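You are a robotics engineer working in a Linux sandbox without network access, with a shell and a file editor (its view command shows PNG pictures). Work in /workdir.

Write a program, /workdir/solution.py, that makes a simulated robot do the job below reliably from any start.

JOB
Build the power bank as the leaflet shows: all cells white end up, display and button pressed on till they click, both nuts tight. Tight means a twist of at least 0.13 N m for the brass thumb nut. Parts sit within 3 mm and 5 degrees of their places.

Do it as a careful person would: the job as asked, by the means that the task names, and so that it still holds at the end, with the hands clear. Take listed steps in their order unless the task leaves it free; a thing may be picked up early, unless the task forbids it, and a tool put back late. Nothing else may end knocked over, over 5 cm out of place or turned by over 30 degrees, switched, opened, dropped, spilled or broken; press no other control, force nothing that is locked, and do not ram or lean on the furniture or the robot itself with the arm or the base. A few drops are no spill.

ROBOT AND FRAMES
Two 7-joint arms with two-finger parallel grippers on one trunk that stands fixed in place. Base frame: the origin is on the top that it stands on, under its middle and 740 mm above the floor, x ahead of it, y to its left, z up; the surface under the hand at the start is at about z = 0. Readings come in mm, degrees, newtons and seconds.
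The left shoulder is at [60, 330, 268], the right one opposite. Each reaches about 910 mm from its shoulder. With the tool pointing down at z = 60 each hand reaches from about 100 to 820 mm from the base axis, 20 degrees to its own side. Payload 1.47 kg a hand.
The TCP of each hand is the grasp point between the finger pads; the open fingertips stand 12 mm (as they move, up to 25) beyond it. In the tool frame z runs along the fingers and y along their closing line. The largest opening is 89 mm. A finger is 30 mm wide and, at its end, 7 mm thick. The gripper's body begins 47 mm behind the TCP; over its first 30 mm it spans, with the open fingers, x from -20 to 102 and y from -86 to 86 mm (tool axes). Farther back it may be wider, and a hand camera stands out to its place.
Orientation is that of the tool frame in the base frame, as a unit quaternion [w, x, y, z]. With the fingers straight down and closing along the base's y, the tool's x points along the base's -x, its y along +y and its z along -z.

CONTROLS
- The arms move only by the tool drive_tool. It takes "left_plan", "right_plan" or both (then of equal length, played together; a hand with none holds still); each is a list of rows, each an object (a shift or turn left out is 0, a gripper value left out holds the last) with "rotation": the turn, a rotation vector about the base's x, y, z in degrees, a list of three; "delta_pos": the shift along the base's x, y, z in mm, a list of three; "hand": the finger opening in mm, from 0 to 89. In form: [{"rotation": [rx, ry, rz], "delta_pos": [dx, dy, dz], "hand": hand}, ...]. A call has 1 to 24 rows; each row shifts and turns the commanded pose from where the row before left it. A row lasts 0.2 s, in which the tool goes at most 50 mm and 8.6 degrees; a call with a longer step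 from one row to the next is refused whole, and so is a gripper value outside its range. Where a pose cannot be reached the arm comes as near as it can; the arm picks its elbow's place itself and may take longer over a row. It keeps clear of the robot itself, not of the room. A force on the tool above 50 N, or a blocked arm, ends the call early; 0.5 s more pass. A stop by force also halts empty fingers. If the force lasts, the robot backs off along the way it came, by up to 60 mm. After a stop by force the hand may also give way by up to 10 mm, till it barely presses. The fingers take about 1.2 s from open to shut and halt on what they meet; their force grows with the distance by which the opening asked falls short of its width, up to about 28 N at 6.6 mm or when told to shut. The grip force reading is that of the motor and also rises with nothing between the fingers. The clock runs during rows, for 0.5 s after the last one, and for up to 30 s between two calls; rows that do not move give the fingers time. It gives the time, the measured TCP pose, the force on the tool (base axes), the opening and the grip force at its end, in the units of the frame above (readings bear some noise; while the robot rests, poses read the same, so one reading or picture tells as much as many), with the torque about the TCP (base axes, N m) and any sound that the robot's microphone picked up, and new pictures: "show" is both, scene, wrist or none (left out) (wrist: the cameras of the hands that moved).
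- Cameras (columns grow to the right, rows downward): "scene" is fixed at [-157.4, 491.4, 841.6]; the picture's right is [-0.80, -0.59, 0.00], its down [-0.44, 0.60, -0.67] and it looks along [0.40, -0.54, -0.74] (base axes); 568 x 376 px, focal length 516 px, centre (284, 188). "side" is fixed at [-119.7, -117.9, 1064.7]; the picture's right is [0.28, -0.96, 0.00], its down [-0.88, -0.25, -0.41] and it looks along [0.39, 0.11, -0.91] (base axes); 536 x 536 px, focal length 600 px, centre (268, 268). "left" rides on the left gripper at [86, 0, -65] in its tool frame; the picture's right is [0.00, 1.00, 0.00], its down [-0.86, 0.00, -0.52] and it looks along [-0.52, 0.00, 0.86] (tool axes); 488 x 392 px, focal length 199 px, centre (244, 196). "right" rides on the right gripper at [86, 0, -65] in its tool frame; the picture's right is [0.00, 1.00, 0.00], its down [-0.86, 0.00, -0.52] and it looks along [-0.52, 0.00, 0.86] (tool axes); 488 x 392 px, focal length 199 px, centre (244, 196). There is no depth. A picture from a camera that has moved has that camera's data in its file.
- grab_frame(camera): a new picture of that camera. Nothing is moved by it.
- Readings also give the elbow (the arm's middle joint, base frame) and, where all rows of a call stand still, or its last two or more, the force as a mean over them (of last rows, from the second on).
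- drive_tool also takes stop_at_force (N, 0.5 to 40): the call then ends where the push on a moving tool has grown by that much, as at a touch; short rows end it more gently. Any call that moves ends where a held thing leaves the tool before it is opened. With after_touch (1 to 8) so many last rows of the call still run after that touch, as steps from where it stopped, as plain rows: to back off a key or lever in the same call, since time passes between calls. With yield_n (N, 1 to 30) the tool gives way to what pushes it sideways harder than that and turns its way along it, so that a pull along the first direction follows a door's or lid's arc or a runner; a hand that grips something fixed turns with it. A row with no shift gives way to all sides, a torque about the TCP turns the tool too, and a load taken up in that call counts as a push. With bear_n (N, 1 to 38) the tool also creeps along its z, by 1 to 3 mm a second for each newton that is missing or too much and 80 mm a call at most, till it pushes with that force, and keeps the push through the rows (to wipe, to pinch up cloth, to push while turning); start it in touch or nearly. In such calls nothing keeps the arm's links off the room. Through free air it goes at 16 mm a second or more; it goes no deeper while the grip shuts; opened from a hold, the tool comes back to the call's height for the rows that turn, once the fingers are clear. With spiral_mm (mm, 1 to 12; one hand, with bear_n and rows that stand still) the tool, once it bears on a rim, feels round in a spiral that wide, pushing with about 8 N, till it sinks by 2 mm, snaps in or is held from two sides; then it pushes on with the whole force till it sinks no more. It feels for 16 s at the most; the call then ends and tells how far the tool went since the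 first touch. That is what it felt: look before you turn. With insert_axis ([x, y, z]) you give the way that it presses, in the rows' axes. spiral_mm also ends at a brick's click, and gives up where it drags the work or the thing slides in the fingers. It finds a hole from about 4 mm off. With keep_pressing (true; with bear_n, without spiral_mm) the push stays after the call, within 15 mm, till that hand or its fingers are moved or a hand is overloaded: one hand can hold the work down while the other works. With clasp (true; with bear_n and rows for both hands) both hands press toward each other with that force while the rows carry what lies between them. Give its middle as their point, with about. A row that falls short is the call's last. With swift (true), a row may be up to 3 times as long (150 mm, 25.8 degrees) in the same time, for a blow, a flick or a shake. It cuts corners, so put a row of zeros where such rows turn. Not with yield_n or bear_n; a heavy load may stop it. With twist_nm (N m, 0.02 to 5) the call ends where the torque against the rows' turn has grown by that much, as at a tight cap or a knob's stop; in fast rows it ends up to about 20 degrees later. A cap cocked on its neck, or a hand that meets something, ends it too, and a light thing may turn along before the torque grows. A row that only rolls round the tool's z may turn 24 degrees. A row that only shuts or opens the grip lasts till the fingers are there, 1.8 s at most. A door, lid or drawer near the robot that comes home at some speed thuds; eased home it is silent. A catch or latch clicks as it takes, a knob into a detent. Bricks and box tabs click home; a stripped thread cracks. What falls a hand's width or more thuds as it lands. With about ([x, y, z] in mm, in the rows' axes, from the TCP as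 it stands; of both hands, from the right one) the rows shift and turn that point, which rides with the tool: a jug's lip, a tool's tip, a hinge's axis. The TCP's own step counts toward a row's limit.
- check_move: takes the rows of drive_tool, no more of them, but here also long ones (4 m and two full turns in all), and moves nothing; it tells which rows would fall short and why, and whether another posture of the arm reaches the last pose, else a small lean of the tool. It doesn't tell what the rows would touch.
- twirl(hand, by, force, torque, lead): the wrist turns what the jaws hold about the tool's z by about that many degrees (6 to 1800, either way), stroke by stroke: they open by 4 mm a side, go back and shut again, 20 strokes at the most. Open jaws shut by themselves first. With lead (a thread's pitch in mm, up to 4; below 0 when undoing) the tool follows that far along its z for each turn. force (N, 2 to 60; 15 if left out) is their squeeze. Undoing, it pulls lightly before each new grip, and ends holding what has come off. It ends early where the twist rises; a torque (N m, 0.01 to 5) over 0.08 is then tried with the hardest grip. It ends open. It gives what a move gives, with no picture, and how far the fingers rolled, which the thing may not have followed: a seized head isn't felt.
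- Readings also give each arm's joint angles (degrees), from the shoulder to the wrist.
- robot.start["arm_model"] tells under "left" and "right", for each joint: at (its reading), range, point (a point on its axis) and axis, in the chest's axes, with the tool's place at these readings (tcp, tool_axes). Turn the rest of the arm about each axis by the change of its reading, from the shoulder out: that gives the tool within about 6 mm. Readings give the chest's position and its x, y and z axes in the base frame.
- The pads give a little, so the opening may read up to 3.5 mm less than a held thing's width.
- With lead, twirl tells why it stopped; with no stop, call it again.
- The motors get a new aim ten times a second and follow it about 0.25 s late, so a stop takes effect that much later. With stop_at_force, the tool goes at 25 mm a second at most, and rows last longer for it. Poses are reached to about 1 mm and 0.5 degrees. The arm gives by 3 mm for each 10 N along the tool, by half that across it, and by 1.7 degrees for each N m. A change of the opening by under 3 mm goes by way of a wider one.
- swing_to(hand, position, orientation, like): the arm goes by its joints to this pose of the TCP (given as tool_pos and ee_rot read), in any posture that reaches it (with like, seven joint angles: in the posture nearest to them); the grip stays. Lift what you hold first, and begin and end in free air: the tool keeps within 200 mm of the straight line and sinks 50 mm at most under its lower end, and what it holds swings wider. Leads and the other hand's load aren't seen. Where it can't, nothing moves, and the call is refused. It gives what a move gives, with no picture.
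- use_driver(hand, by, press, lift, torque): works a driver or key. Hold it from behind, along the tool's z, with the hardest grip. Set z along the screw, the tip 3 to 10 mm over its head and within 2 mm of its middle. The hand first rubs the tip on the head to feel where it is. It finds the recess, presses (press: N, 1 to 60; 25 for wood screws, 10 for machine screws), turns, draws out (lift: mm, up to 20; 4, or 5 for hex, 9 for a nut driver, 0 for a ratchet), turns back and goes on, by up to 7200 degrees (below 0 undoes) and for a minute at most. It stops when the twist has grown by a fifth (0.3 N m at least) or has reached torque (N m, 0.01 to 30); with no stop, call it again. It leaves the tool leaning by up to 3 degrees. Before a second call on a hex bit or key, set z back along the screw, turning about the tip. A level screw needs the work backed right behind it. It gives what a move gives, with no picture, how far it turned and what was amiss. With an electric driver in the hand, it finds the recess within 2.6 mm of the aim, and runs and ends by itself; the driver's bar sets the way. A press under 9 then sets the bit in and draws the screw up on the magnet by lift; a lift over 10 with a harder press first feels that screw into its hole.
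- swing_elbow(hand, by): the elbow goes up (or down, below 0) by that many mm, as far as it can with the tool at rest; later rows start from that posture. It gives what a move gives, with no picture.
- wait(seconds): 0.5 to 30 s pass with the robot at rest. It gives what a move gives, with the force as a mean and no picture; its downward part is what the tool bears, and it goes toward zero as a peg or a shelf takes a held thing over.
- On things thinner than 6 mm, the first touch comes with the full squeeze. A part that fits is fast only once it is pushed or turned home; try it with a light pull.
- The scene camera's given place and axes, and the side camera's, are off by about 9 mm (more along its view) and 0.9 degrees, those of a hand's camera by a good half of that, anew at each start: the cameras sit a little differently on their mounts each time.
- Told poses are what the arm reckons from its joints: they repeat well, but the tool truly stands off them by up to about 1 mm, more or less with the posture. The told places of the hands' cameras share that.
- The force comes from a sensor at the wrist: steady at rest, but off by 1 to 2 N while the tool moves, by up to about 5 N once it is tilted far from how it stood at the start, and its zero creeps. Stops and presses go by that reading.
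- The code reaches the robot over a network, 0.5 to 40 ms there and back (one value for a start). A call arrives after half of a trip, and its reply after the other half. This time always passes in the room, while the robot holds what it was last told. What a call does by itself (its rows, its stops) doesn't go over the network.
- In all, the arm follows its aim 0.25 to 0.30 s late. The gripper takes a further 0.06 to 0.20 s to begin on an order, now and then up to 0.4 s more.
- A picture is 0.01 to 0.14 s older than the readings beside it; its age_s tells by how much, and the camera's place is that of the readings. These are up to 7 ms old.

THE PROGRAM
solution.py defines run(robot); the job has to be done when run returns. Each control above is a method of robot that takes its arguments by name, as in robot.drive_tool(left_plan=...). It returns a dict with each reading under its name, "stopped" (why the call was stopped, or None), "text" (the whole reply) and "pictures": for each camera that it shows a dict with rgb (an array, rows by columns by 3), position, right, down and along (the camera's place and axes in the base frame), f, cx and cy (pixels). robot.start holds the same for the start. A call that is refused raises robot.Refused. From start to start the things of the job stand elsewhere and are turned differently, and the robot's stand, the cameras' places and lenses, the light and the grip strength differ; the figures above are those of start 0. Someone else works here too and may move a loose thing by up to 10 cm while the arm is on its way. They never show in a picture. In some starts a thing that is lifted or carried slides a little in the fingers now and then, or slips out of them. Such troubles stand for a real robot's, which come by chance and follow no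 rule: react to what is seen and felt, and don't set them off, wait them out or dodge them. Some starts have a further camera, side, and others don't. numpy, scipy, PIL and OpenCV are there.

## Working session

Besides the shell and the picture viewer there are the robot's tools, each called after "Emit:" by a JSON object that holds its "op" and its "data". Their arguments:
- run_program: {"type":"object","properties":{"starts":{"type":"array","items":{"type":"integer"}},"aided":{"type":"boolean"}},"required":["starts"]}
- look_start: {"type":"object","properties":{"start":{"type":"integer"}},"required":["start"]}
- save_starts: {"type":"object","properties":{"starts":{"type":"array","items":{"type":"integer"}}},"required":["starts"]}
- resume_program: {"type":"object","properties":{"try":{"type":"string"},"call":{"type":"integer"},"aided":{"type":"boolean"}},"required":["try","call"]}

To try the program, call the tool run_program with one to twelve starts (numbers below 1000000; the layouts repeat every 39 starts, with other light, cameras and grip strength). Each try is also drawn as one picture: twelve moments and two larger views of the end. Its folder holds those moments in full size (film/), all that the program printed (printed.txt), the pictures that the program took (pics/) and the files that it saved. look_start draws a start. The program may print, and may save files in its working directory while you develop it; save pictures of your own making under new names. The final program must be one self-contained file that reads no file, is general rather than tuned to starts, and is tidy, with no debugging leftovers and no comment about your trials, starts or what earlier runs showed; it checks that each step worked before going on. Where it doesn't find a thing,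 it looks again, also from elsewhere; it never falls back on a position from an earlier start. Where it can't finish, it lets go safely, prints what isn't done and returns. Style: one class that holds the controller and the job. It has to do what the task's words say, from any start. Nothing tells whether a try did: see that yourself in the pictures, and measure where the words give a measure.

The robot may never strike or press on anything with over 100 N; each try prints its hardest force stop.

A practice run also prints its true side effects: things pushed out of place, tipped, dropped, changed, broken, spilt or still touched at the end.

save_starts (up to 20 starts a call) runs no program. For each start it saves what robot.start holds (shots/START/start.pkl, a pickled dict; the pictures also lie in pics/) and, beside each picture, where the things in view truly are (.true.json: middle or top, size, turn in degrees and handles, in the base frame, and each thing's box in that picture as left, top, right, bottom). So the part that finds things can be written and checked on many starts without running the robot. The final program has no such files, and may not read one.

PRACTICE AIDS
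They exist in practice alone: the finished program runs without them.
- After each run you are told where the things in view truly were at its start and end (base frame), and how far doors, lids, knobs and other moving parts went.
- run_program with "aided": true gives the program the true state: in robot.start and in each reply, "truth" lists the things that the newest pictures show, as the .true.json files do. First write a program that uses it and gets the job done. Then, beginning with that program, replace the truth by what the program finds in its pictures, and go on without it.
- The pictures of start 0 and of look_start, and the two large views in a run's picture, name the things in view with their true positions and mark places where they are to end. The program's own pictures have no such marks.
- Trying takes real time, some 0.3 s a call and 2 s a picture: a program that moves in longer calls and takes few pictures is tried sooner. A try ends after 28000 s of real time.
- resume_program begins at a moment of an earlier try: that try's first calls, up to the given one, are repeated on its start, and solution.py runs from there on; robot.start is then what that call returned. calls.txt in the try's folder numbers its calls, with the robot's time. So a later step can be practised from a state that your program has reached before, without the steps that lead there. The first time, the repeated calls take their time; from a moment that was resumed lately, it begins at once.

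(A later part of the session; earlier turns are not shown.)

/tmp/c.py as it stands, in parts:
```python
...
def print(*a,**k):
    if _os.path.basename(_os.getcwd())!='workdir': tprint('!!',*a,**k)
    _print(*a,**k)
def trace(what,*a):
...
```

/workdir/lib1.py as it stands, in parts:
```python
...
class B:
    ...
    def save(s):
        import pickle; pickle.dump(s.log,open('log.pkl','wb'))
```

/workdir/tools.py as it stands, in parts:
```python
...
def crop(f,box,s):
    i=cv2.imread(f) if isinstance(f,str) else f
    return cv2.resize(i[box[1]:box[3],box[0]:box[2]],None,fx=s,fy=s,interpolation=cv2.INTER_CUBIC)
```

Emit:
{"op": "run_program", "data": {"starts": [34111,30096,43393,78158,54495,2114,21561,21761,29366,93786]}}

```text
start 34111: the program ran to its end; ended at 1532 s after 856 calls; force stops 0; side effects: none; picture: runs/057_start34111/film.png
truly, at the start (base frame, mm): power bank base middle [72.0, -92.0, 54.0], turned 178.0 degrees; green contact plate middle [295.0, -362.0, 3.0], turned -106.0 degrees; black cell holder middle [352.0, -187.0, 12.0], turned -39.0 degrees; purple cell middle [305.0, 117.0, 33.0], turned -90.0 degrees; purple cell middle [305.0, 67.0, 33.0], turned -43.0 degrees; purple cell middle [305.0, 17.0, 33.0], turned 4.0 degrees; purple cell middle [314.0, -101.0, 33.0], turned 180.0 degrees; purple cell middle [121.0, 115.0, 33.0], turned -58.0 degrees; purple cell middle [255.0, 67.0, 33.0], turned 145.0 degrees; purple cell middle [255.0, 17.0, 33.0], turned -168.0 degrees; purple cell middle [255.0, -33.0, 33.0], turned -121.0 degrees; orange cell cap middle [442.0, -313.0, 7.0], turned 19.0 degrees; white spacer middle [328.0, -261.0, 5.0], turned -102.0 degrees; white spacer middle [121.0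, -157.0, 5.0], turned 88.0 degrees; blue control board middle [242.0, -121.0, 7.0], turned 98.0 degrees; silver case middle [467.0, -108.0, 40.0], turned 72.0 degrees
truly, at the end (base frame, mm): power bank base middle [169.0, 29.0, 54.0], turned 88.0 degrees; green contact plate middle [169.0, 29.0, 5.0], turned 88.0 degrees; black cell holder middle [169.0, 30.0, 20.0], turned 88.0 degrees; purple cell middle [158.0, -1.0, 40.0], turned -76.0 degrees; purple cell middle [181.0, 61.0, 40.0], turned -55.0 degrees; purple cell middle [158.0, 20.0, 40.0], turned -8.0 degrees; purple cell middle [159.0, 40.0, 40.0], turned -157.0 degrees; purple cell middle [179.0, 19.0, 40.0], turned 2.0 degrees; purple cell middle [179.0, 40.0, 40.0], turned -174.0 degrees; purple cell middle [178.0, -2.0, 40.0], turned -153.0 degrees; purple cell middle [159.0, 62.0, 40.0], turned -112.0 degrees; orange cell cap middle [169.0, 30.0, 68.0], turned 88.0 degrees; white spacer middle [168.0, -18.0, 80.0], turned 58.0 degrees; blue control board middle [169.0, 30.0, 92.0], turned 88.0 degrees; silver case middle [169.0, 30.0, 52.0], turned 88.0 degrees; grey top plate middle [169.0, 30.0, 96.0], turned 89.0 degrees
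Trouble: something is in the way of the fingers.
Trouble: something is in the way of the fingers.
Trouble: the thumb nut is not where it was.
The power bank is built.

start 30096: the program ran to its end; ended at 1840 s after 1026 calls; force stops 0; side effects: none; picture: runs/057_start30096/film.png
truly, at the start (base frame, mm): power bank base middle [223.0, -99.0, 54.0], turned 116.0 degrees; green contact plate middle [131.0, -174.0, 3.0], turned -95.0 degrees; black cell holder middle [271.0, -495.0, 12.0], turned -29.0 degrees; purple cell middle [255.0, 167.0, 33.0], turned -90.0 degrees; purple cell middle [255.0, 117.0, 33.0], turned -43.0 degrees; purple cell middle [287.0, 78.0, 33.0], turned 176.0 degrees; purple cell middle [359.0, -201.0, 33.0], turned 27.0 degrees; purple cell middle [257.0, 256.0, 33.0], turned 73.0 degrees; purple cell middle [205.0, 117.0, 33.0], turned 145.0 degrees; purple cell middle [205.0, 67.0, 33.0], turned -168.0 degrees; purple cell middle [148.0, -8.0, 33.0], turned 21.0 degrees; orange cell cap middle [20.0, -152.0, 7.0], turned -68.0 degrees; white spacer middle [126.0, -66.0, 5.0], turned -42.0 degrees; white spacer middle [167.0, -390.0, 5.0], turned -115.0 degrees; blue control board middle [344.0, 210.0, 7.0], turned -166.0 degrees; silver case middle [388.0, -60.0, 40.0], turned 86.0 degrees
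truly, at the end (base frame, mm): power bank base middle [223.0, -98.0, 54.0], turned 113.0 degrees; green contact plate middle [223.0, -98.0, 5.0], turned -67.0 degrees; black cell holder middle [223.0, -98.0, 20.0], turned 113.0 degrees; purple cell middle [225.0, -131.0, 40.0], turned -100.0 degrees; purple cell middle [209.0, -92.0, 40.0], turned -28.0 degrees; purple cell middle [201.0, -73.0, 40.0], turned 148.0 degrees; purple cell middle [237.0, -103.0, 40.0], turned 85.0 degrees; purple cell middle [217.0, -112.0, 40.0], turned 121.0 degrees; purple cell middle [221.0, -64.0, 40.0], turned 168.0 degrees; purple cell middle [245.0, -122.0, 40.0], turned -158.0 degrees; purple cell middle [228.0, -84.0, 40.0], turned -10.0 degrees; orange cell cap middle [223.0, -98.0, 68.0], turned -66.0 degrees; white spacer middle [204.0, -54.0, 80.0], turned -79.0 degrees; blue control board middle [223.0, -97.0, 92.0], turned 113.0 degrees; silver case middle [223.0, -97.0, 52.0], turned 113.0 degrees; grey top plate middle [223.0, -97.0, 96.0], turned 113.0 degrees
Trouble: stopped (left hand): the held thing left the tool; the commanded pose is now the measured one.
Trouble: stopped in row 8 (right hand): the held thing left the tool; the commanded pose is now the measured one.
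The power bank is built.

start 43393: the program ran to its end; ended at 1556 s after 870 calls; force stops 2, the hardest at 50 N; side effects: none; picture: runs/057_start43393/film.png
truly, at the start (base frame, mm): power bank base middle [72.0, -92.0, 54.0], turned 178.0 degrees; green contact plate middle [295.0, -362.0, 3.0], turned -106.0 degrees; black cell holder middle [352.0, -187.0, 12.0], turned -39.0 degrees; purple cell middle [305.0, 117.0, 33.0], turned -90.0 degrees; purple cell middle [305.0, 67.0, 33.0], turned -43.0 degrees; purple cell middle [305.0, 17.0, 33.0], turned 4.0 degrees; purple cell middle [314.0, -101.0, 33.0], turned 180.0 degrees; purple cell middle [121.0, 115.0, 33.0], turned -58.0 degrees; purple cell middle [255.0, 67.0, 33.0], turned 145.0 degrees; purple cell middle [255.0, 17.0, 33.0], turned -168.0 degrees; purple cell middle [255.0, -33.0, 33.0], turned -121.0 degrees; orange cell cap middle [442.0, -313.0, 7.0], turned 19.0 degrees; white spacer middle [328.0, -261.0, 5.0], turned -102.0 degrees; white spacer middle [121.0, -157.0, 5.0], turned 88.0 degrees; blue control board middle [242.0, -121.0, 7.0], turned 98.0 degrees; silver case middle [467.0, -108.0, 40.0], turned 72.0 degrees
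truly, at the end (base frame, mm): power bank base middle [172.0, 23.0, 54.0], turned 84.0 degrees; green contact plate middle [173.0, 23.0, 5.0], turned 84.0 degrees; black cell holder middle [172.0, 23.0, 20.0], turned 84.0 degrees; purple cell middle [186.0, 54.0, 40.0], turned -81.0 degrees; purple cell middle [159.0, -7.0, 40.0], turned -77.0 degrees; purple cell middle [161.0, 14.0, 40.0], turned 28.0 degrees; purple cell middle [163.0, 35.0, 40.0], turned -164.0 degrees; purple cell middle [165.0, 56.0, 40.0], turned -84.0 degrees; purple cell middle [184.0, 33.0, 40.0], turned -174.0 degrees; purple cell middle [179.0, -9.0, 40.0], turned -161.0 degrees; purple cell middle [182.0, 12.0, 40.0], turned -39.0 degrees; orange cell cap middle [172.0, 23.0, 68.0], turned 85.0 degrees; white spacer middle [177.0, 70.0, 80.0], turned -93.0 degrees; white spacer middle [168.0, -24.0, 80.0], turned 144.0 degrees; blue control board middle [173.0, 23.0, 92.0], turned 84.0 degrees; silver case middle [172.0, 24.0, 52.0], turned 85.0 degrees
Trouble: something is in the way of the fingers.
Trouble: something is in the way of the fingers.
Trouble: something is in the way of the fingers.
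Trouble: stopped in row 2 (right hand): the force on the tool passed its limit at 50 N (the readings are from after the stop); the commanded pose is now the measured one.
The power bank is built.

start 78158: the program ran to its end; ended at 1659 s after 916 calls; force stops 0; side effects: none; picture: runs/057_start78158/film.png
truly, at the start (base frame, mm): power bank base middle [301.0, -395.0, 54.0], turned 19.0 degrees; green contact plate middle [255.0, -538.0, 11.0], turned -79.0 degrees; black cell holder middle [143.0, -530.0, 12.0], turned -62.0 degrees; purple cell middle [305.0, -82.0, 33.0], turned -90.0 degrees; purple cell middle [305.0, -133.0, 33.0], turned -43.0 degrees; purple cell middle [305.0, -182.0, 33.0], turned 4.0 degrees; purple cell middle [305.0, -266.0, 33.0], turned -47.0 degrees; purple cell middle [145.0, -84.0, 33.0], turned -100.0 degrees; purple cell middle [255.0, -133.0, 33.0], turned 145.0 degrees; purple cell middle [255.0, -182.0, 33.0], turned -168.0 degrees; purple cell middle [208.0, -403.0, 33.0], turned -104.0 degrees; orange cell cap middle [454.0, -513.0, 7.0], turned -91.0 degrees; white spacer middle [417.0, -647.0, 5.0], turned 146.0 degrees; white spacer middle [375.0, -299.0, 5.0], turned -175.0 degrees; blue control board middle [392.0, -38.0, 7.0], turned -9.0 degrees; silver case middle [465.0, -374.0, 40.0], turned 154.0 degrees
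truly, at the end (base frame, mm): power bank base middle [153.0, 30.0, 54.0], turned 70.0 degrees; green contact plate middle [153.0, 31.0, 5.0], turned -111.0 degrees; black cell holder middle [153.0, 31.0, 20.0], turned 70.0 degrees; purple cell middle [167.0, 36.0, 40.0], turned -64.0 degrees; purple cell middle [155.0, 63.0, 40.0], turned -63.0 degrees; purple cell middle [132.0, 5.0, 40.0], turned 0.0 degrees; purple cell middle [147.0, 44.0, 40.0], turned -73.0 degrees; purple cell middle [152.0, -3.0, 40.0], turned -127.0 degrees; purple cell middle [160.0, 17.0, 40.0], turned -158.0 degrees; purple cell middle [140.0, 24.0, 40.0], turned 131.0 degrees; purple cell middle [174.0, 56.0, 40.0], turned -87.0 degrees; orange cell cap middle [153.0, 31.0, 68.0], turned 70.0 degrees; white spacer middle [136.0, -14.0, 80.0], turned -39.0 degrees; white spacer middle [170.0, 75.0, 80.0], turned -72.0 degrees; blue control board middle [153.0, 31.0, 92.0], turned -110.0 degrees; silver case middle [153.0, 31.0, 52.0], turned -111.0 degrees
Trouble: the base is not where it was.
Trouble: stopped in row 8 (right hand): the held thing left the tool; the commanded pose is now the measured one.
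The power bank is built.

start 54495: the program ran to its end; ended at 1611 s after 886 calls; force stops 0; side effects: none; picture: runs/057_start54495/film.png
truly, at the start (base frame, mm): power bank base middle [134.0, 103.0, 54.0], turned -112.0 degrees; green contact plate middle [316.0, -195.0, 3.0], turned -85.0 degrees; black cell holder middle [400.0, -143.0, 12.0], turned 93.0 degrees; purple cell middle [305.0, 267.0, 33.0], turned -90.0 degrees; purple cell middle [305.0, 217.0, 33.0], turned -43.0 degrees; purple cell middle [305.0, 167.0, 33.0], turned 4.0 degrees; purple cell middle [304.0, 62.0, 33.0], turned -83.0 degrees; purple cell middle [196.0, 239.0, 33.0], turned 95.0 degrees; purple cell middle [255.0, 217.0, 33.0], turned 145.0 degrees; purple cell middle [255.0, 167.0, 33.0], turned -168.0 degrees; purple cell middle [255.0, 117.0, 33.0], turned -121.0 degrees; orange cell cap middle [361.0, -417.0, 7.0], turned -44.0 degrees; white spacer middle [71.0, -96.0, 5.0], turned 15.0 degrees; white spacer middle [560.0, -235.0, 5.0], turned -49.0 degrees; blue control board middle [379.0, 274.0, 11.0], turned -61.0 degrees; silver case middle [432.0, 10.0, 40.0], turned 138.0 degrees
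truly, at the end (base frame, mm): power bank base middle [179.0, -31.0, 54.0], turned -125.0 degrees; green contact plate middle [179.0, -32.0, 5.0], turned -125.0 degrees; black cell holder middle [179.0, -31.0, 20.0], turned 55.0 degrees; purple cell middle [152.0, -51.0, 40.0], turned -71.0 degrees; purple cell middle [182.0, -46.0, 40.0], turned -11.0 degrees; purple cell middle [169.0, -63.0, 40.0], turned -47.0 degrees; purple cell middle [188.0, 1.0, 40.0], turned -105.0 degrees; purple cell middle [193.0, -29.0, 40.0], turned 117.0 degrees; purple cell middle [206.0, -11.0, 40.0], turned 138.0 degrees; purple cell middle [176.0, -17.0, 40.0], turned 152.0 degrees; purple cell middle [164.0, -34.0, 40.0], turned -139.0 degrees; white spacer middle [151.0, -70.0, 80.0], turned -19.0 degrees; white spacer middle [206.0, 8.0, 80.0], turned -6.0 degrees; blue control board middle [179.0, -32.0, 92.0], turned -125.0 degrees; silver case middle [179.0, -32.0, 52.0], turned 55.0 degrees; grey top plate middle [179.0, -32.0, 96.0], turned -125.0 degrees
Trouble: the case is not where it was.
The power bank is built.

start 2114: the program ran to its end; ended at 1627 s after 875 calls; force stops 0; side effects: none; picture: runs/057_start2114/film.png
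truly, at the start (base frame, mm): power bank base middle [333.0, 23.0, 54.0], turned 11.0 degrees; green contact plate middle [155.0, -177.0, 3.0], turned -100.0 degrees; black cell holder middle [206.0, -368.0, 12.0], turned -101.0 degrees; purple cell middle [305.0, 218.0, 33.0], turned -90.0 degrees; purple cell middle [305.0, 167.0, 33.0], turned -43.0 degrees; purple cell middle [305.0, 118.0, 33.0], turned 4.0 degrees; purple cell middle [371.0, -174.0, 33.0], turned 11.0 degrees; purple cell middle [157.0, 163.0, 33.0], turned 34.0 degrees; purple cell middle [255.0, 167.0, 33.0], turned 145.0 degrees; purple cell middle [255.0, 118.0, 33.0], turned -168.0 degrees; purple cell middle [162.0, -90.0, 33.0], turned -11.0 degrees; orange cell cap middle [390.0, -285.0, 7.0], turned 90.0 degrees; white spacer middle [490.0, -308.0, 5.0], turned 23.0 degrees; white spacer middle [333.0, -306.0, 5.0], turned 14.0 degrees; blue control board middle [371.0, 173.0, 14.0], turned -73.0 degrees; silver case middle [474.0, -30.0, 40.0], turned -83.0 degrees
truly, at the end (base frame, mm): power bank base middle [335.0, 23.0, 54.0], turned 8.0 degrees; green contact plate middle [336.0, 23.0, 5.0], turned -171.0 degrees; black cell holder middle [336.0, 23.0, 20.0], turned -172.0 degrees; purple cell middle [324.0, 32.0, 40.0], turned -130.0 degrees; purple cell middle [327.0, 11.0, 40.0], turned -26.0 degrees; purple cell middle [306.0, 8.0, 40.0], turned -7.0 degrees; purple cell middle [344.0, 35.0, 40.0], turned 24.0 degrees; purple cell middle [303.0, 29.0, 40.0], turned 142.0 degrees; purple cell middle [365.0, 38.0, 40.0], turned 132.0 degrees; purple cell middle [348.0, 14.0, 40.0], turned -174.0 degrees; purple cell middle [368.0, 18.0, 40.0], turned 12.0 degrees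; orange cell cap middle [336.0, 23.0, 68.0], turned -172.0 degrees; white spacer middle [289.0, 16.0, 80.0], turned 71.0 degrees; white spacer middle [382.0, 29.0, 80.0], turned 7.0 degrees; blue control board middle [336.0, 23.0, 92.0], turned 8.0 degrees; silver case middle [336.0, 23.0, 52.0], turned 8.0 degrees
Trouble: something is in the way of the fingers.
Trouble: something is in the way of the fingers.
The power bank is built.

start 21561: the program ran to its end; ended at 1552 s after 835 calls; force stops 0; side effects: none; picture: runs/057_start21561/film.png
truly, at the start (base frame, mm): power bank base middle [281.0, -21.0, 54.0], turned 63.0 degrees; green contact plate middle [352.0, -236.0, 3.0], turned -81.0 degrees; black cell holder middle [271.0, -434.0, 12.0], turned -172.0 degrees; purple cell middle [305.0, 217.0, 33.0], turned -90.0 degrees; purple cell middle [305.0, 167.0, 33.0], turned -43.0 degrees; purple cell middle [392.0, 126.0, 34.0], turned -76.0 degrees; purple cell middle [437.0, 45.0, 33.0], turned -41.0 degrees; purple cell middle [177.0, 284.0, 33.0], turned -65.0 degrees; purple cell middle [255.0, 167.0, 33.0], turned 145.0 degrees; purple cell middle [255.0, 117.0, 33.0], turned -168.0 degrees; purple cell middle [197.0, -145.0, 33.0], turned -144.0 degrees; orange cell cap middle [437.0, -439.0, 7.0], turned 121.0 degrees; white spacer middle [167.0, -220.0, 5.0], turned 40.0 degrees; white spacer middle [268.0, -300.0, 5.0], turned 160.0 degrees; blue control board middle [97.0, 134.0, 7.0], turned -83.0 degrees; silver case middle [443.0, -65.0, 40.0], turned 113.0 degrees
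truly, at the end (base frame, mm): power bank base middle [283.0, -19.0, 54.0], turned 57.0 degrees; green contact plate middle [283.0, -19.0, 5.0], turned -123.0 degrees; black cell holder middle [283.0, -19.0, 20.0], turned -124.0 degrees; purple cell middle [292.0, 13.0, 40.0], turned -131.0 degrees; purple cell middle [298.0, -15.0, 40.0], turned -45.0 degrees; purple cell middle [280.0, -5.0, 40.0], turned -102.0 degrees; purple cell middle [310.0, 2.0, 40.0], turned -46.0 degrees; purple cell middle [257.0, -39.0, 40.0], turned -113.0 degrees; purple cell middle [287.0, -33.0, 40.0], turned 140.0 degrees; purple cell middle [275.0, -51.0, 40.0], turned 148.0 degrees; purple cell middle [269.0, -22.0, 40.0], turned -105.0 degrees; orange cell cap middle [283.0, -19.0, 68.0], turned -124.0 degrees; white spacer middle [309.0, 20.0, 80.0], turned 81.0 degrees; white spacer middle [257.0, -58.0, 80.0], turned 109.0 degrees; blue control board middle [283.0, -19.0, 92.0], turned 56.0 degrees; silver case middle [284.0, -19.0, 52.0], turned 56.0 degrees
Trouble: the thumb nut is not where it was.
The power bank is built.

start 21761: the program ran to its end; ended at 1648 s after 936 calls; force stops 0; side effects: none; picture: runs/057_start21761/film.png
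truly, at the start (base frame, mm): power bank base middle [300.0, -69.0, 54.0], turned -102.0 degrees; green contact plate middle [216.0, -173.0, 10.0], turned -89.0 degrees; black cell holder middle [257.0, -413.0, 12.0], turned 11.0 degrees; purple cell middle [334.0, 244.0, 33.0], turned 17.0 degrees; purple cell middle [255.0, 167.0, 33.0], turned -43.0 degrees; purple cell middle [255.0, 117.0, 33.0], turned 4.0 degrees; purple cell middle [366.0, 4.0, 33.0], turned 164.0 degrees; purple cell middle [41.0, 198.0, 33.0], turned 35.0 degrees; purple cell middle [205.0, 167.0, 33.0], turned 145.0 degrees; purple cell middle [205.0, 117.0, 33.0], turned -168.0 degrees; purple cell middle [205.0, 67.0, 33.0], turned -121.0 degrees; orange cell cap middle [335.0, -196.0, 7.0], turned -32.0 degrees; white spacer middle [154.0, -171.0, 5.0], turned 57.0 degrees; white spacer middle [393.0, -58.0, 5.0], turned -171.0 degrees; blue control board middle [335.0, 87.0, 13.0], turned 63.0 degrees; silver case middle [144.0, -64.0, 40.0], turned -176.0 degrees
truly, at the end (base frame, mm): power bank base middle [300.0, -71.0, 54.0], turned -107.0 degrees; green contact plate middle [301.0, -71.0, 5.0], turned -107.0 degrees; black cell holder middle [301.0, -71.0, 20.0], turned 73.0 degrees; purple cell middle [300.0, -37.0, 40.0], turned 19.0 degrees; purple cell middle [288.0, -77.0, 40.0], turned -100.0 degrees; purple cell middle [314.0, -64.0, 40.0], turned -26.0 degrees; purple cell middle [308.0, -84.0, 40.0], turned 160.0 degrees; purple cell middle [302.0, -103.0, 40.0], turned -45.0 degrees; purple cell middle [294.0, -57.0, 40.0], turned 113.0 degrees; purple cell middle [282.0, -97.0, 40.0], turned -156.0 degrees; purple cell middle [321.0, -43.0, 40.0], turned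 -119.0 degrees; orange cell cap middle [301.0, -71.0, 68.0], turned 73.0 degrees; white spacer middle [315.0, -26.0, 80.0], turned 116.0 degrees; white spacer middle [287.0, -116.0, 80.0], turned -127.0 degrees; blue control board middle [301.0, -71.0, 92.0], turned 73.0 degrees; silver case middle [301.0, -71.0, 52.0], turned -107.0 degrees
Trouble: stopped in row 8 (right hand): the held thing left the tool; the commanded pose is now the measured one.
Trouble: stopped in row 8 (right hand): the held thing left the tool; the commanded pose is now the measured one.
Trouble: the cell is not where it was.
Trouble: stopped (right hand): the held thing left the tool; the commanded pose is now the measured one.
The power bank is built.

start 29366: the program ran to its end; ended at 1571 s after 882 calls; force stops 0; side effects: none; picture: runs/057_start29366/film.png
truly, at the start (base frame, mm): power bank base middle [300.0, -69.0, 54.0], turned -102.0 degrees; green contact plate middle [216.0, -173.0, 10.0], turned -89.0 degrees; black cell holder middle [257.0, -413.0, 12.0], turned 11.0 degrees; purple cell middle [334.0, 244.0, 33.0], turned 17.0 degrees; purple cell middle [255.0, 167.0, 33.0], turned -43.0 degrees; purple cell middle [255.0, 117.0, 33.0], turned 4.0 degrees; purple cell middle [366.0, 4.0, 33.0], turned 164.0 degrees; purple cell middle [41.0, 198.0, 33.0], turned 35.0 degrees; purple cell middle [205.0, 167.0, 33.0], turned 145.0 degrees; purple cell middle [205.0, 117.0, 33.0], turned -168.0 degrees; purple cell middle [205.0, 67.0, 33.0], turned -121.0 degrees; orange cell cap middle [335.0, -196.0, 7.0], turned -32.0 degrees; white spacer middle [154.0, -171.0, 5.0], turned 57.0 degrees; white spacer middle [393.0, -58.0, 5.0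], turned -171.0 degrees; blue control board middle [335.0, 87.0, 13.0], turned 63.0 degrees; silver case middle [144.0, -64.0, 40.0], turned -176.0 degrees
truly, at the end (base frame, mm): power bank base middle [302.0, -69.0, 54.0], turned -104.0 degrees; green contact plate middle [302.0, -70.0, 5.0], turned -104.0 degrees; black cell holder middle [302.0, -69.0, 20.0], turned 76.0 degrees; purple cell middle [320.0, -41.0, 40.0], turned -39.0 degrees; purple cell middle [295.0, -56.0, 40.0], turned -72.0 degrees; purple cell middle [310.0, -82.0, 40.0], turned 33.0 degrees; purple cell middle [305.0, -102.0, 40.0], turned 168.0 degrees; purple cell middle [284.0, -97.0, 40.0], turned -13.0 degrees; purple cell middle [289.0, -77.0, 40.0], turned 124.0 degrees; purple cell middle [299.0, -36.0, 40.0], turned 155.0 degrees; purple cell middle [315.0, -61.0, 40.0], turned -126.0 degrees; orange cell cap middle [302.0, -69.0, 68.0], turned 76.0 degrees; white spacer middle [290.0, -115.0, 80.0], turned 119.0 degrees; white spacer middle [313.0, -23.0, 80.0], turned -120.0 degrees; blue control board middle [301.0, -69.0, 92.0], turned 77.0 degrees; silver case middle [302.0, -70.0, 52.0], turned -104.0 degrees
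Trouble: the cell is not where it was.
The power bank is built.

start 93786: the program ran to its end; ended at 1639 s after 889 calls; force stops 0; side effects: none; picture: runs/057_start93786/film.png
truly, at the start (base frame, mm): power bank base middle [189.0, -48.0, 54.0], turned -147.0 degrees; green contact plate middle [222.0, -191.0, 7.0], turned -86.0 degrees; black cell holder middle [263.0, -355.0, 12.0], turned 148.0 degrees; purple cell middle [349.0, 166.0, 33.0], turned 180.0 degrees; purple cell middle [305.0, 167.0, 33.0], turned -43.0 degrees; purple cell middle [334.0, 114.0, 33.0], turned 97.0 degrees; purple cell middle [370.0, -3.0, 33.0], turned 92.0 degrees; purple cell middle [151.0, 270.0, 33.0], turned 40.0 degrees; purple cell middle [255.0, 167.0, 33.0], turned 145.0 degrees; purple cell middle [255.0, 117.0, 33.0], turned -168.0 degrees; purple cell middle [322.0, -8.0, 33.0], turned 39.0 degrees; orange cell cap middle [402.0, -204.0, 7.0], turned 145.0 degrees; white spacer middle [430.0, -87.0, 5.0], turned 98.0 degrees; white spacer middle [317.0, -249.0, 5.0], turned -114.0 degrees; blue control board middle [404.0, 192.0, 13.0], turned -96.0 degrees; silver case middle [343.0, -98.0, 40.0], turned -5.0 degrees
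truly, at the end (base frame, mm): power bank base middle [184.0, -46.0, 54.0], turned -153.0 degrees; green contact plate middle [184.0, -46.0, 5.0], turned -154.0 degrees; black cell holder middle [184.0, -46.0, 20.0], turned -153.0 degrees; purple cell middle [171.0, -41.0, 40.0], turned -137.0 degrees; purple cell middle [217.0, -41.0, 40.0], turned -2.0 degrees; purple cell middle [208.0, -22.0, 40.0], turned 61.0 degrees; purple cell middle [180.0, -60.0, 40.0], turned 130.0 degrees; purple cell middle [151.0, -51.0, 40.0], turned 23.0 degrees; purple cell middle [189.0, -32.0, 40.0], turned 100.0 degrees; purple cell middle [199.0, -50.0, 40.0], turned 143.0 degrees; purple cell middle [161.0, -70.0, 40.0], turned 27.0 degrees; orange cell cap middle [184.0, -46.0, 68.0], turned -153.0 degrees; white spacer middle [142.0, -67.0, 80.0], turned -97.0 degrees; blue control board middle [184.0, -46.0, 92.0], turned -154.0 degrees; silver case middle [185.0, -47.0, 52.0], turned 27.0 degrees; grey top plate middle [185.0, -46.0, 96.0], turned -153.0 degrees
Trouble: stopped (left hand): the held thing left the tool; the commanded pose is now the measured one.
The power bank is built.
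```

```bash
cd /workdir && cp clean_solution.py solution.py && python3 -m py_compile solution.py; grep -c "STOP\|trace(\|_os" solution.py
timeout 20 python3 - <<'E'
import glob
from PIL import Image
ds=sorted(glob.glob('runs/057_start*'))
W=Image.new('RGB',(1500,1600))
for i,d in enumerate(ds):
    W.paste(Image.open(d+'/film.png').crop((100,640,600,1000)).resize((500,400)),(i%3*500,i//3*400))
W.save('v/end57.png'); print(ds)
E
```

```text
0
['runs/057_start2114', 'runs/057_start21561', 'runs/057_start21761', 'runs/057_start29366', 'runs/057_start30096', 'runs/057_start34111', 'runs/057_start43393', 'runs/057_start54495', 'runs/057_start78158', 'runs/057_start93786']
```

View /workdir/v/end57.png

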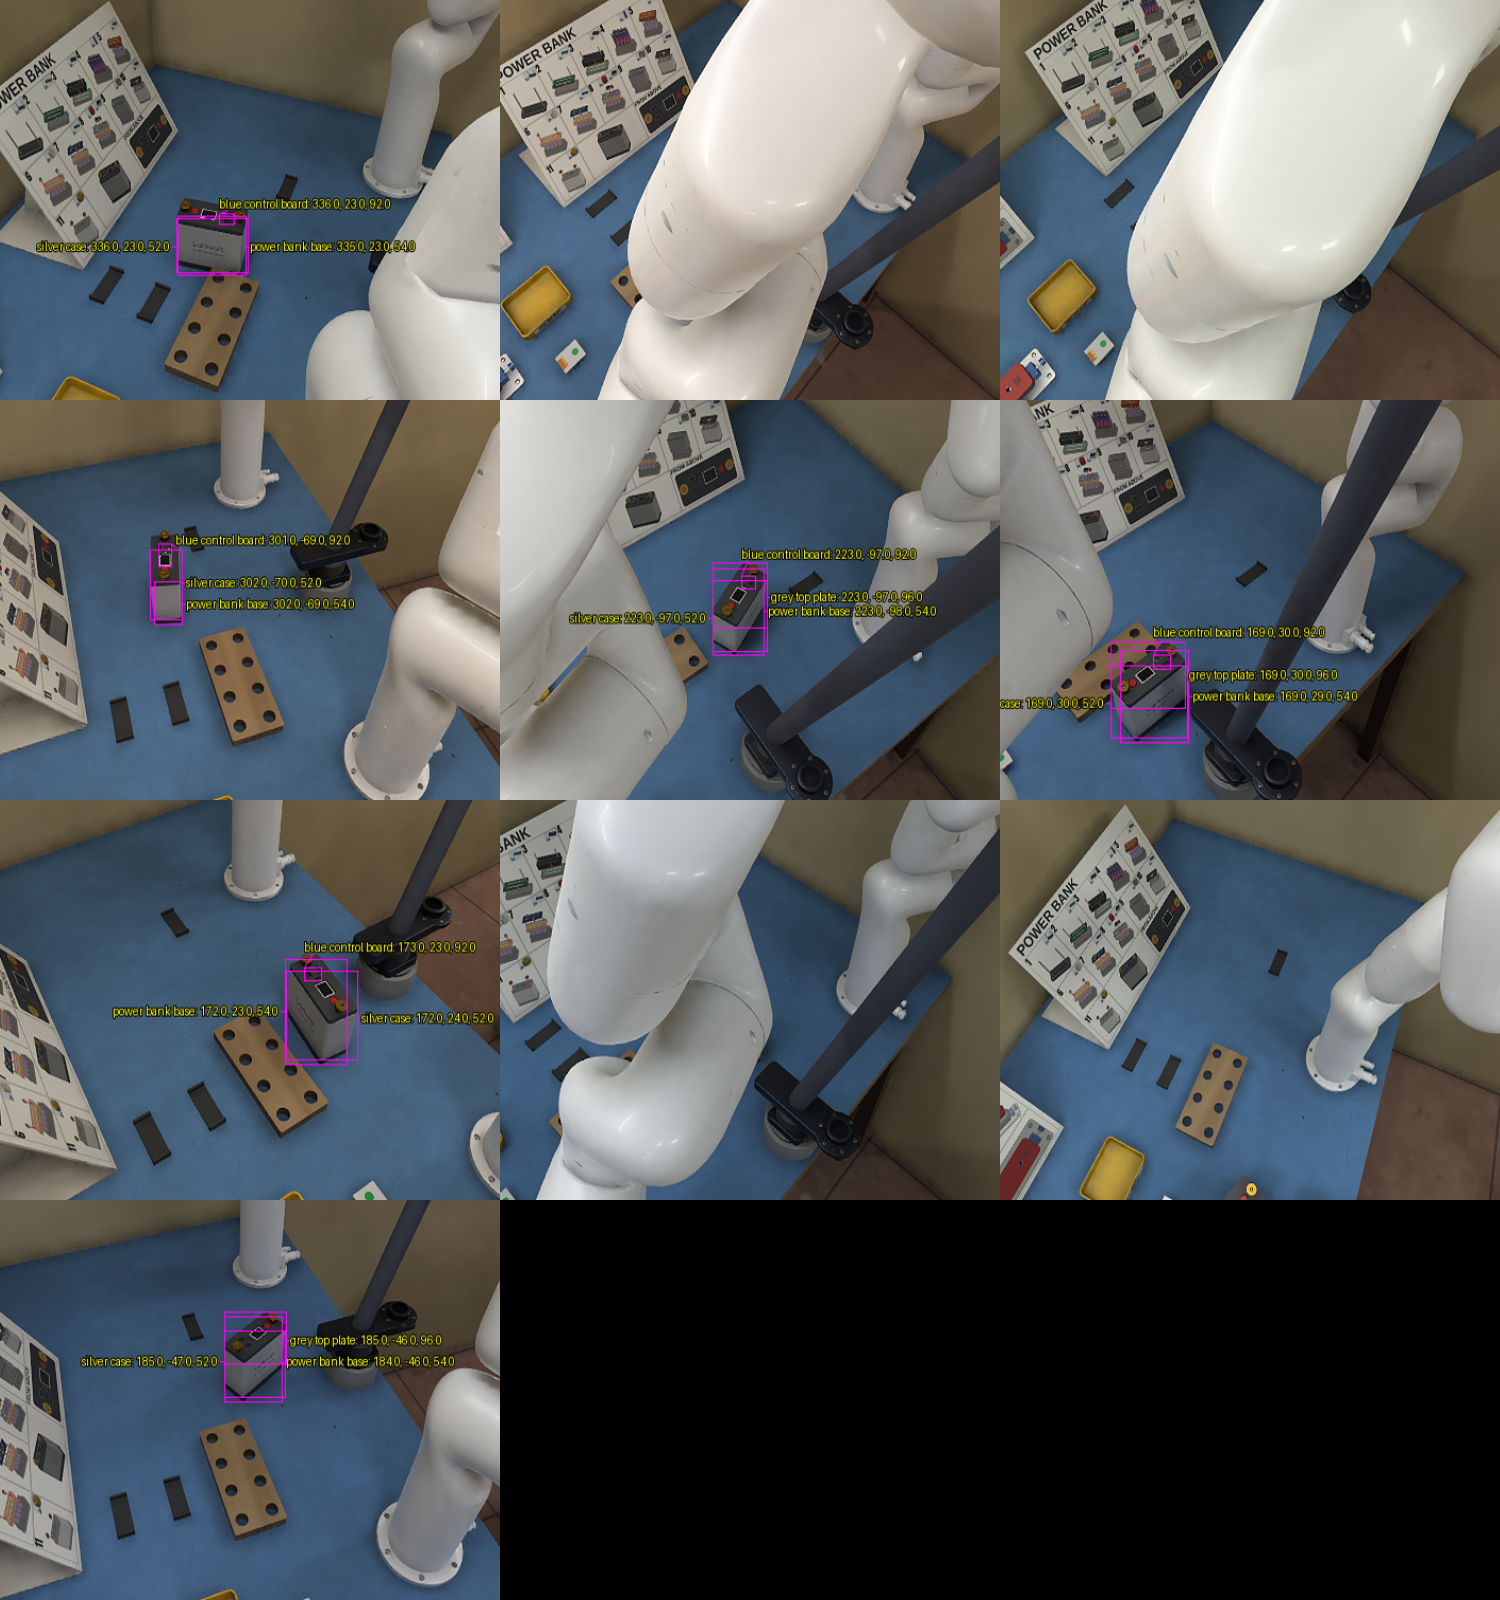

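```bash
cd /workdir && timeout 25 python3 - <<'E'
import glob,cv2,numpy as np
rows=[]
for s in (30096,78158,21761,93786):
    fs=sorted([f for f in glob.glob('runs/057_start%d/pics/*'%s) if ('left' in f or 'right' in f) and not f.endswith('json')],key=lambda f:int(f.split('/')[-1].split('_')[0]))
    P=[];O=[]
    for f in fs:
        h=cv2.cvtColor(cv2.imread(f),cv2.COLOR_BGR2HSV)
        P.append(((h[...,0]>122)&(h[...,0]<150)&(h[...,1]>90)&(h[...,2]>40))[60:330,130:360].sum())
        O.append(((h[...,0]>4)&(h[...,0]<14)&(h[...,1]>170)&(h[...,2]>90))[150:330,170:320].sum())
    k=next((i for i in range(len(fs)//3,len(fs)) if O[i]>2500 and P[i]>300),len(fs)//2)
    c=[i for i in range(max(0,k-9),min(len(fs),k+2)) if P[i]>300][-5:]; c=[c[0]]*(5-len(c))+c if c else [k]*5
    rows.append(np.hstack([cv2.resize(cv2.imread(fs[i])[40:340,94:394],(330,330)) for i in c]))
    cv2.imwrite('v/tops57.png',np.vstack(rows))
E
```

```text
(no output)
```

View /workdir/v/tops57.png

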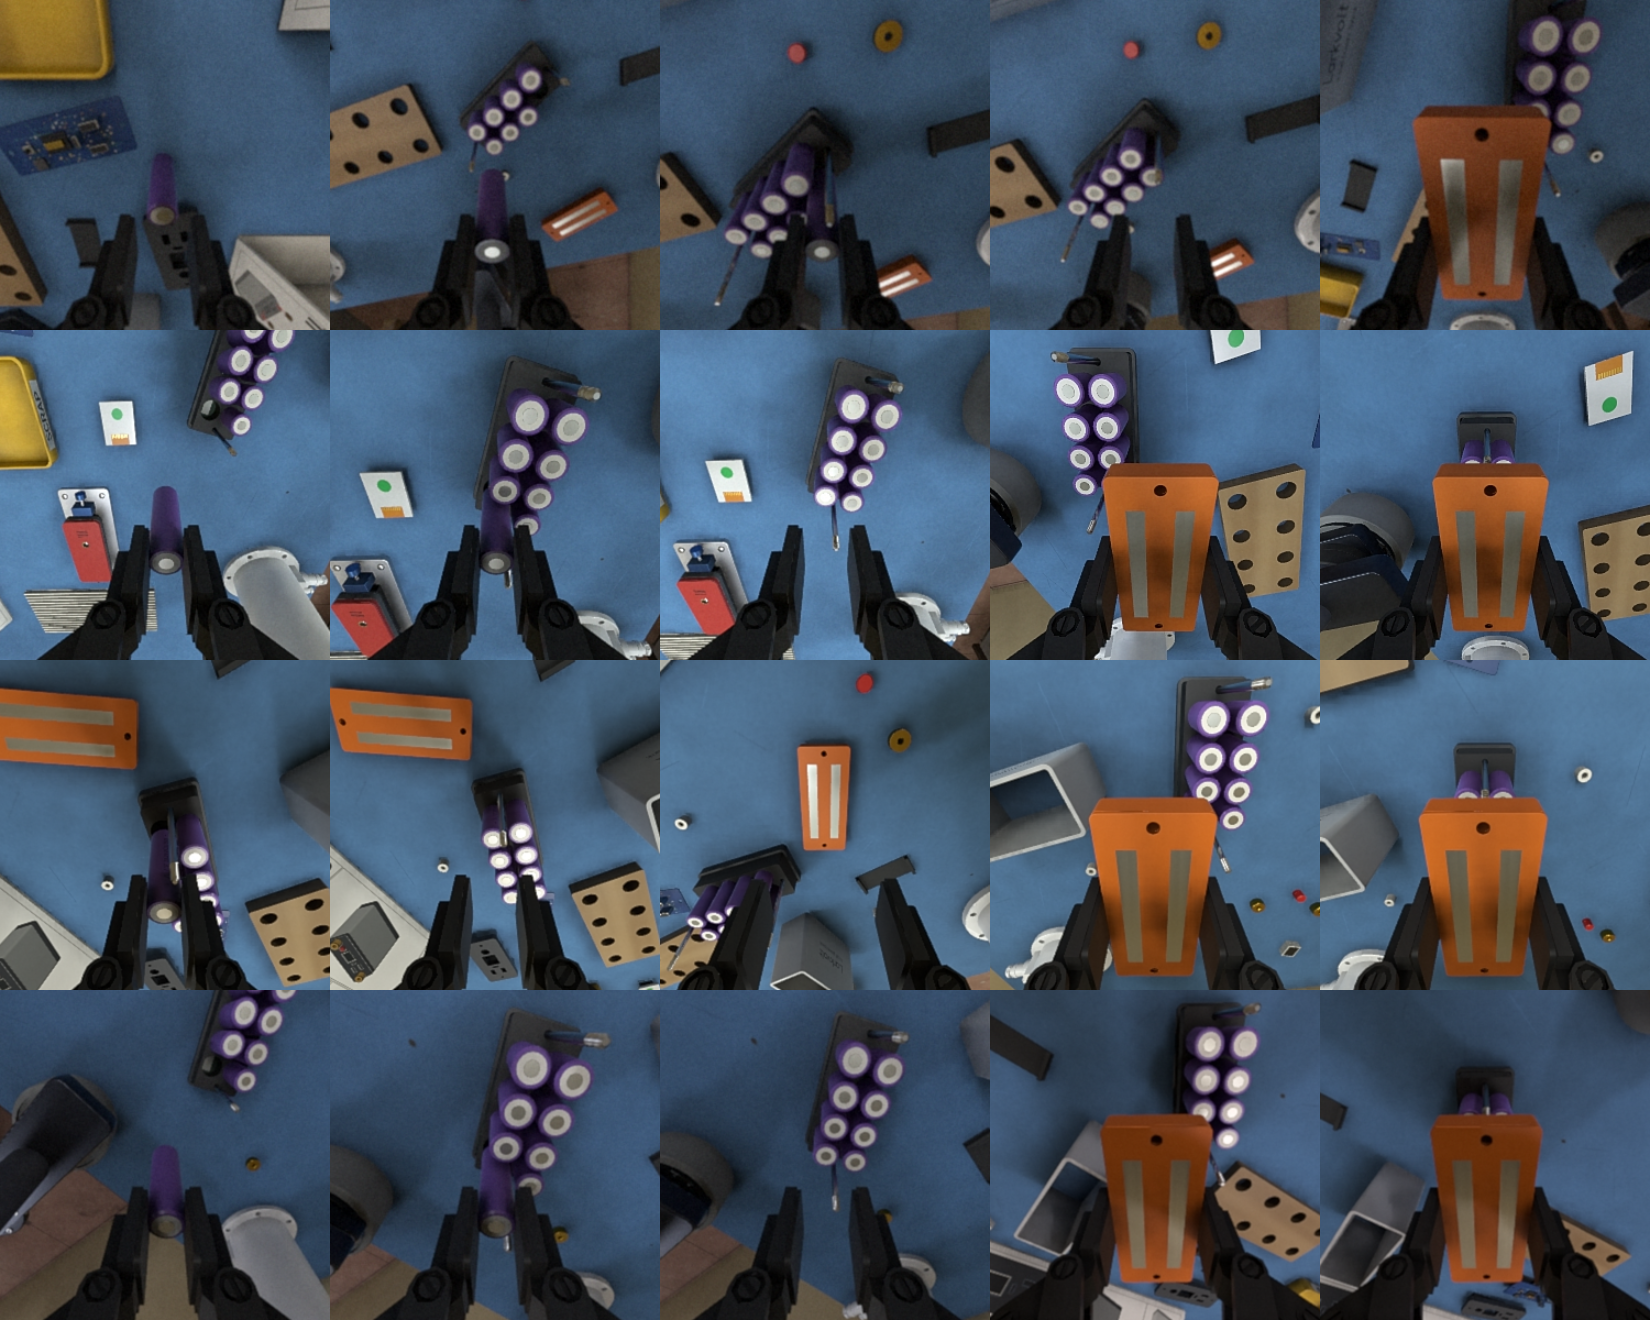

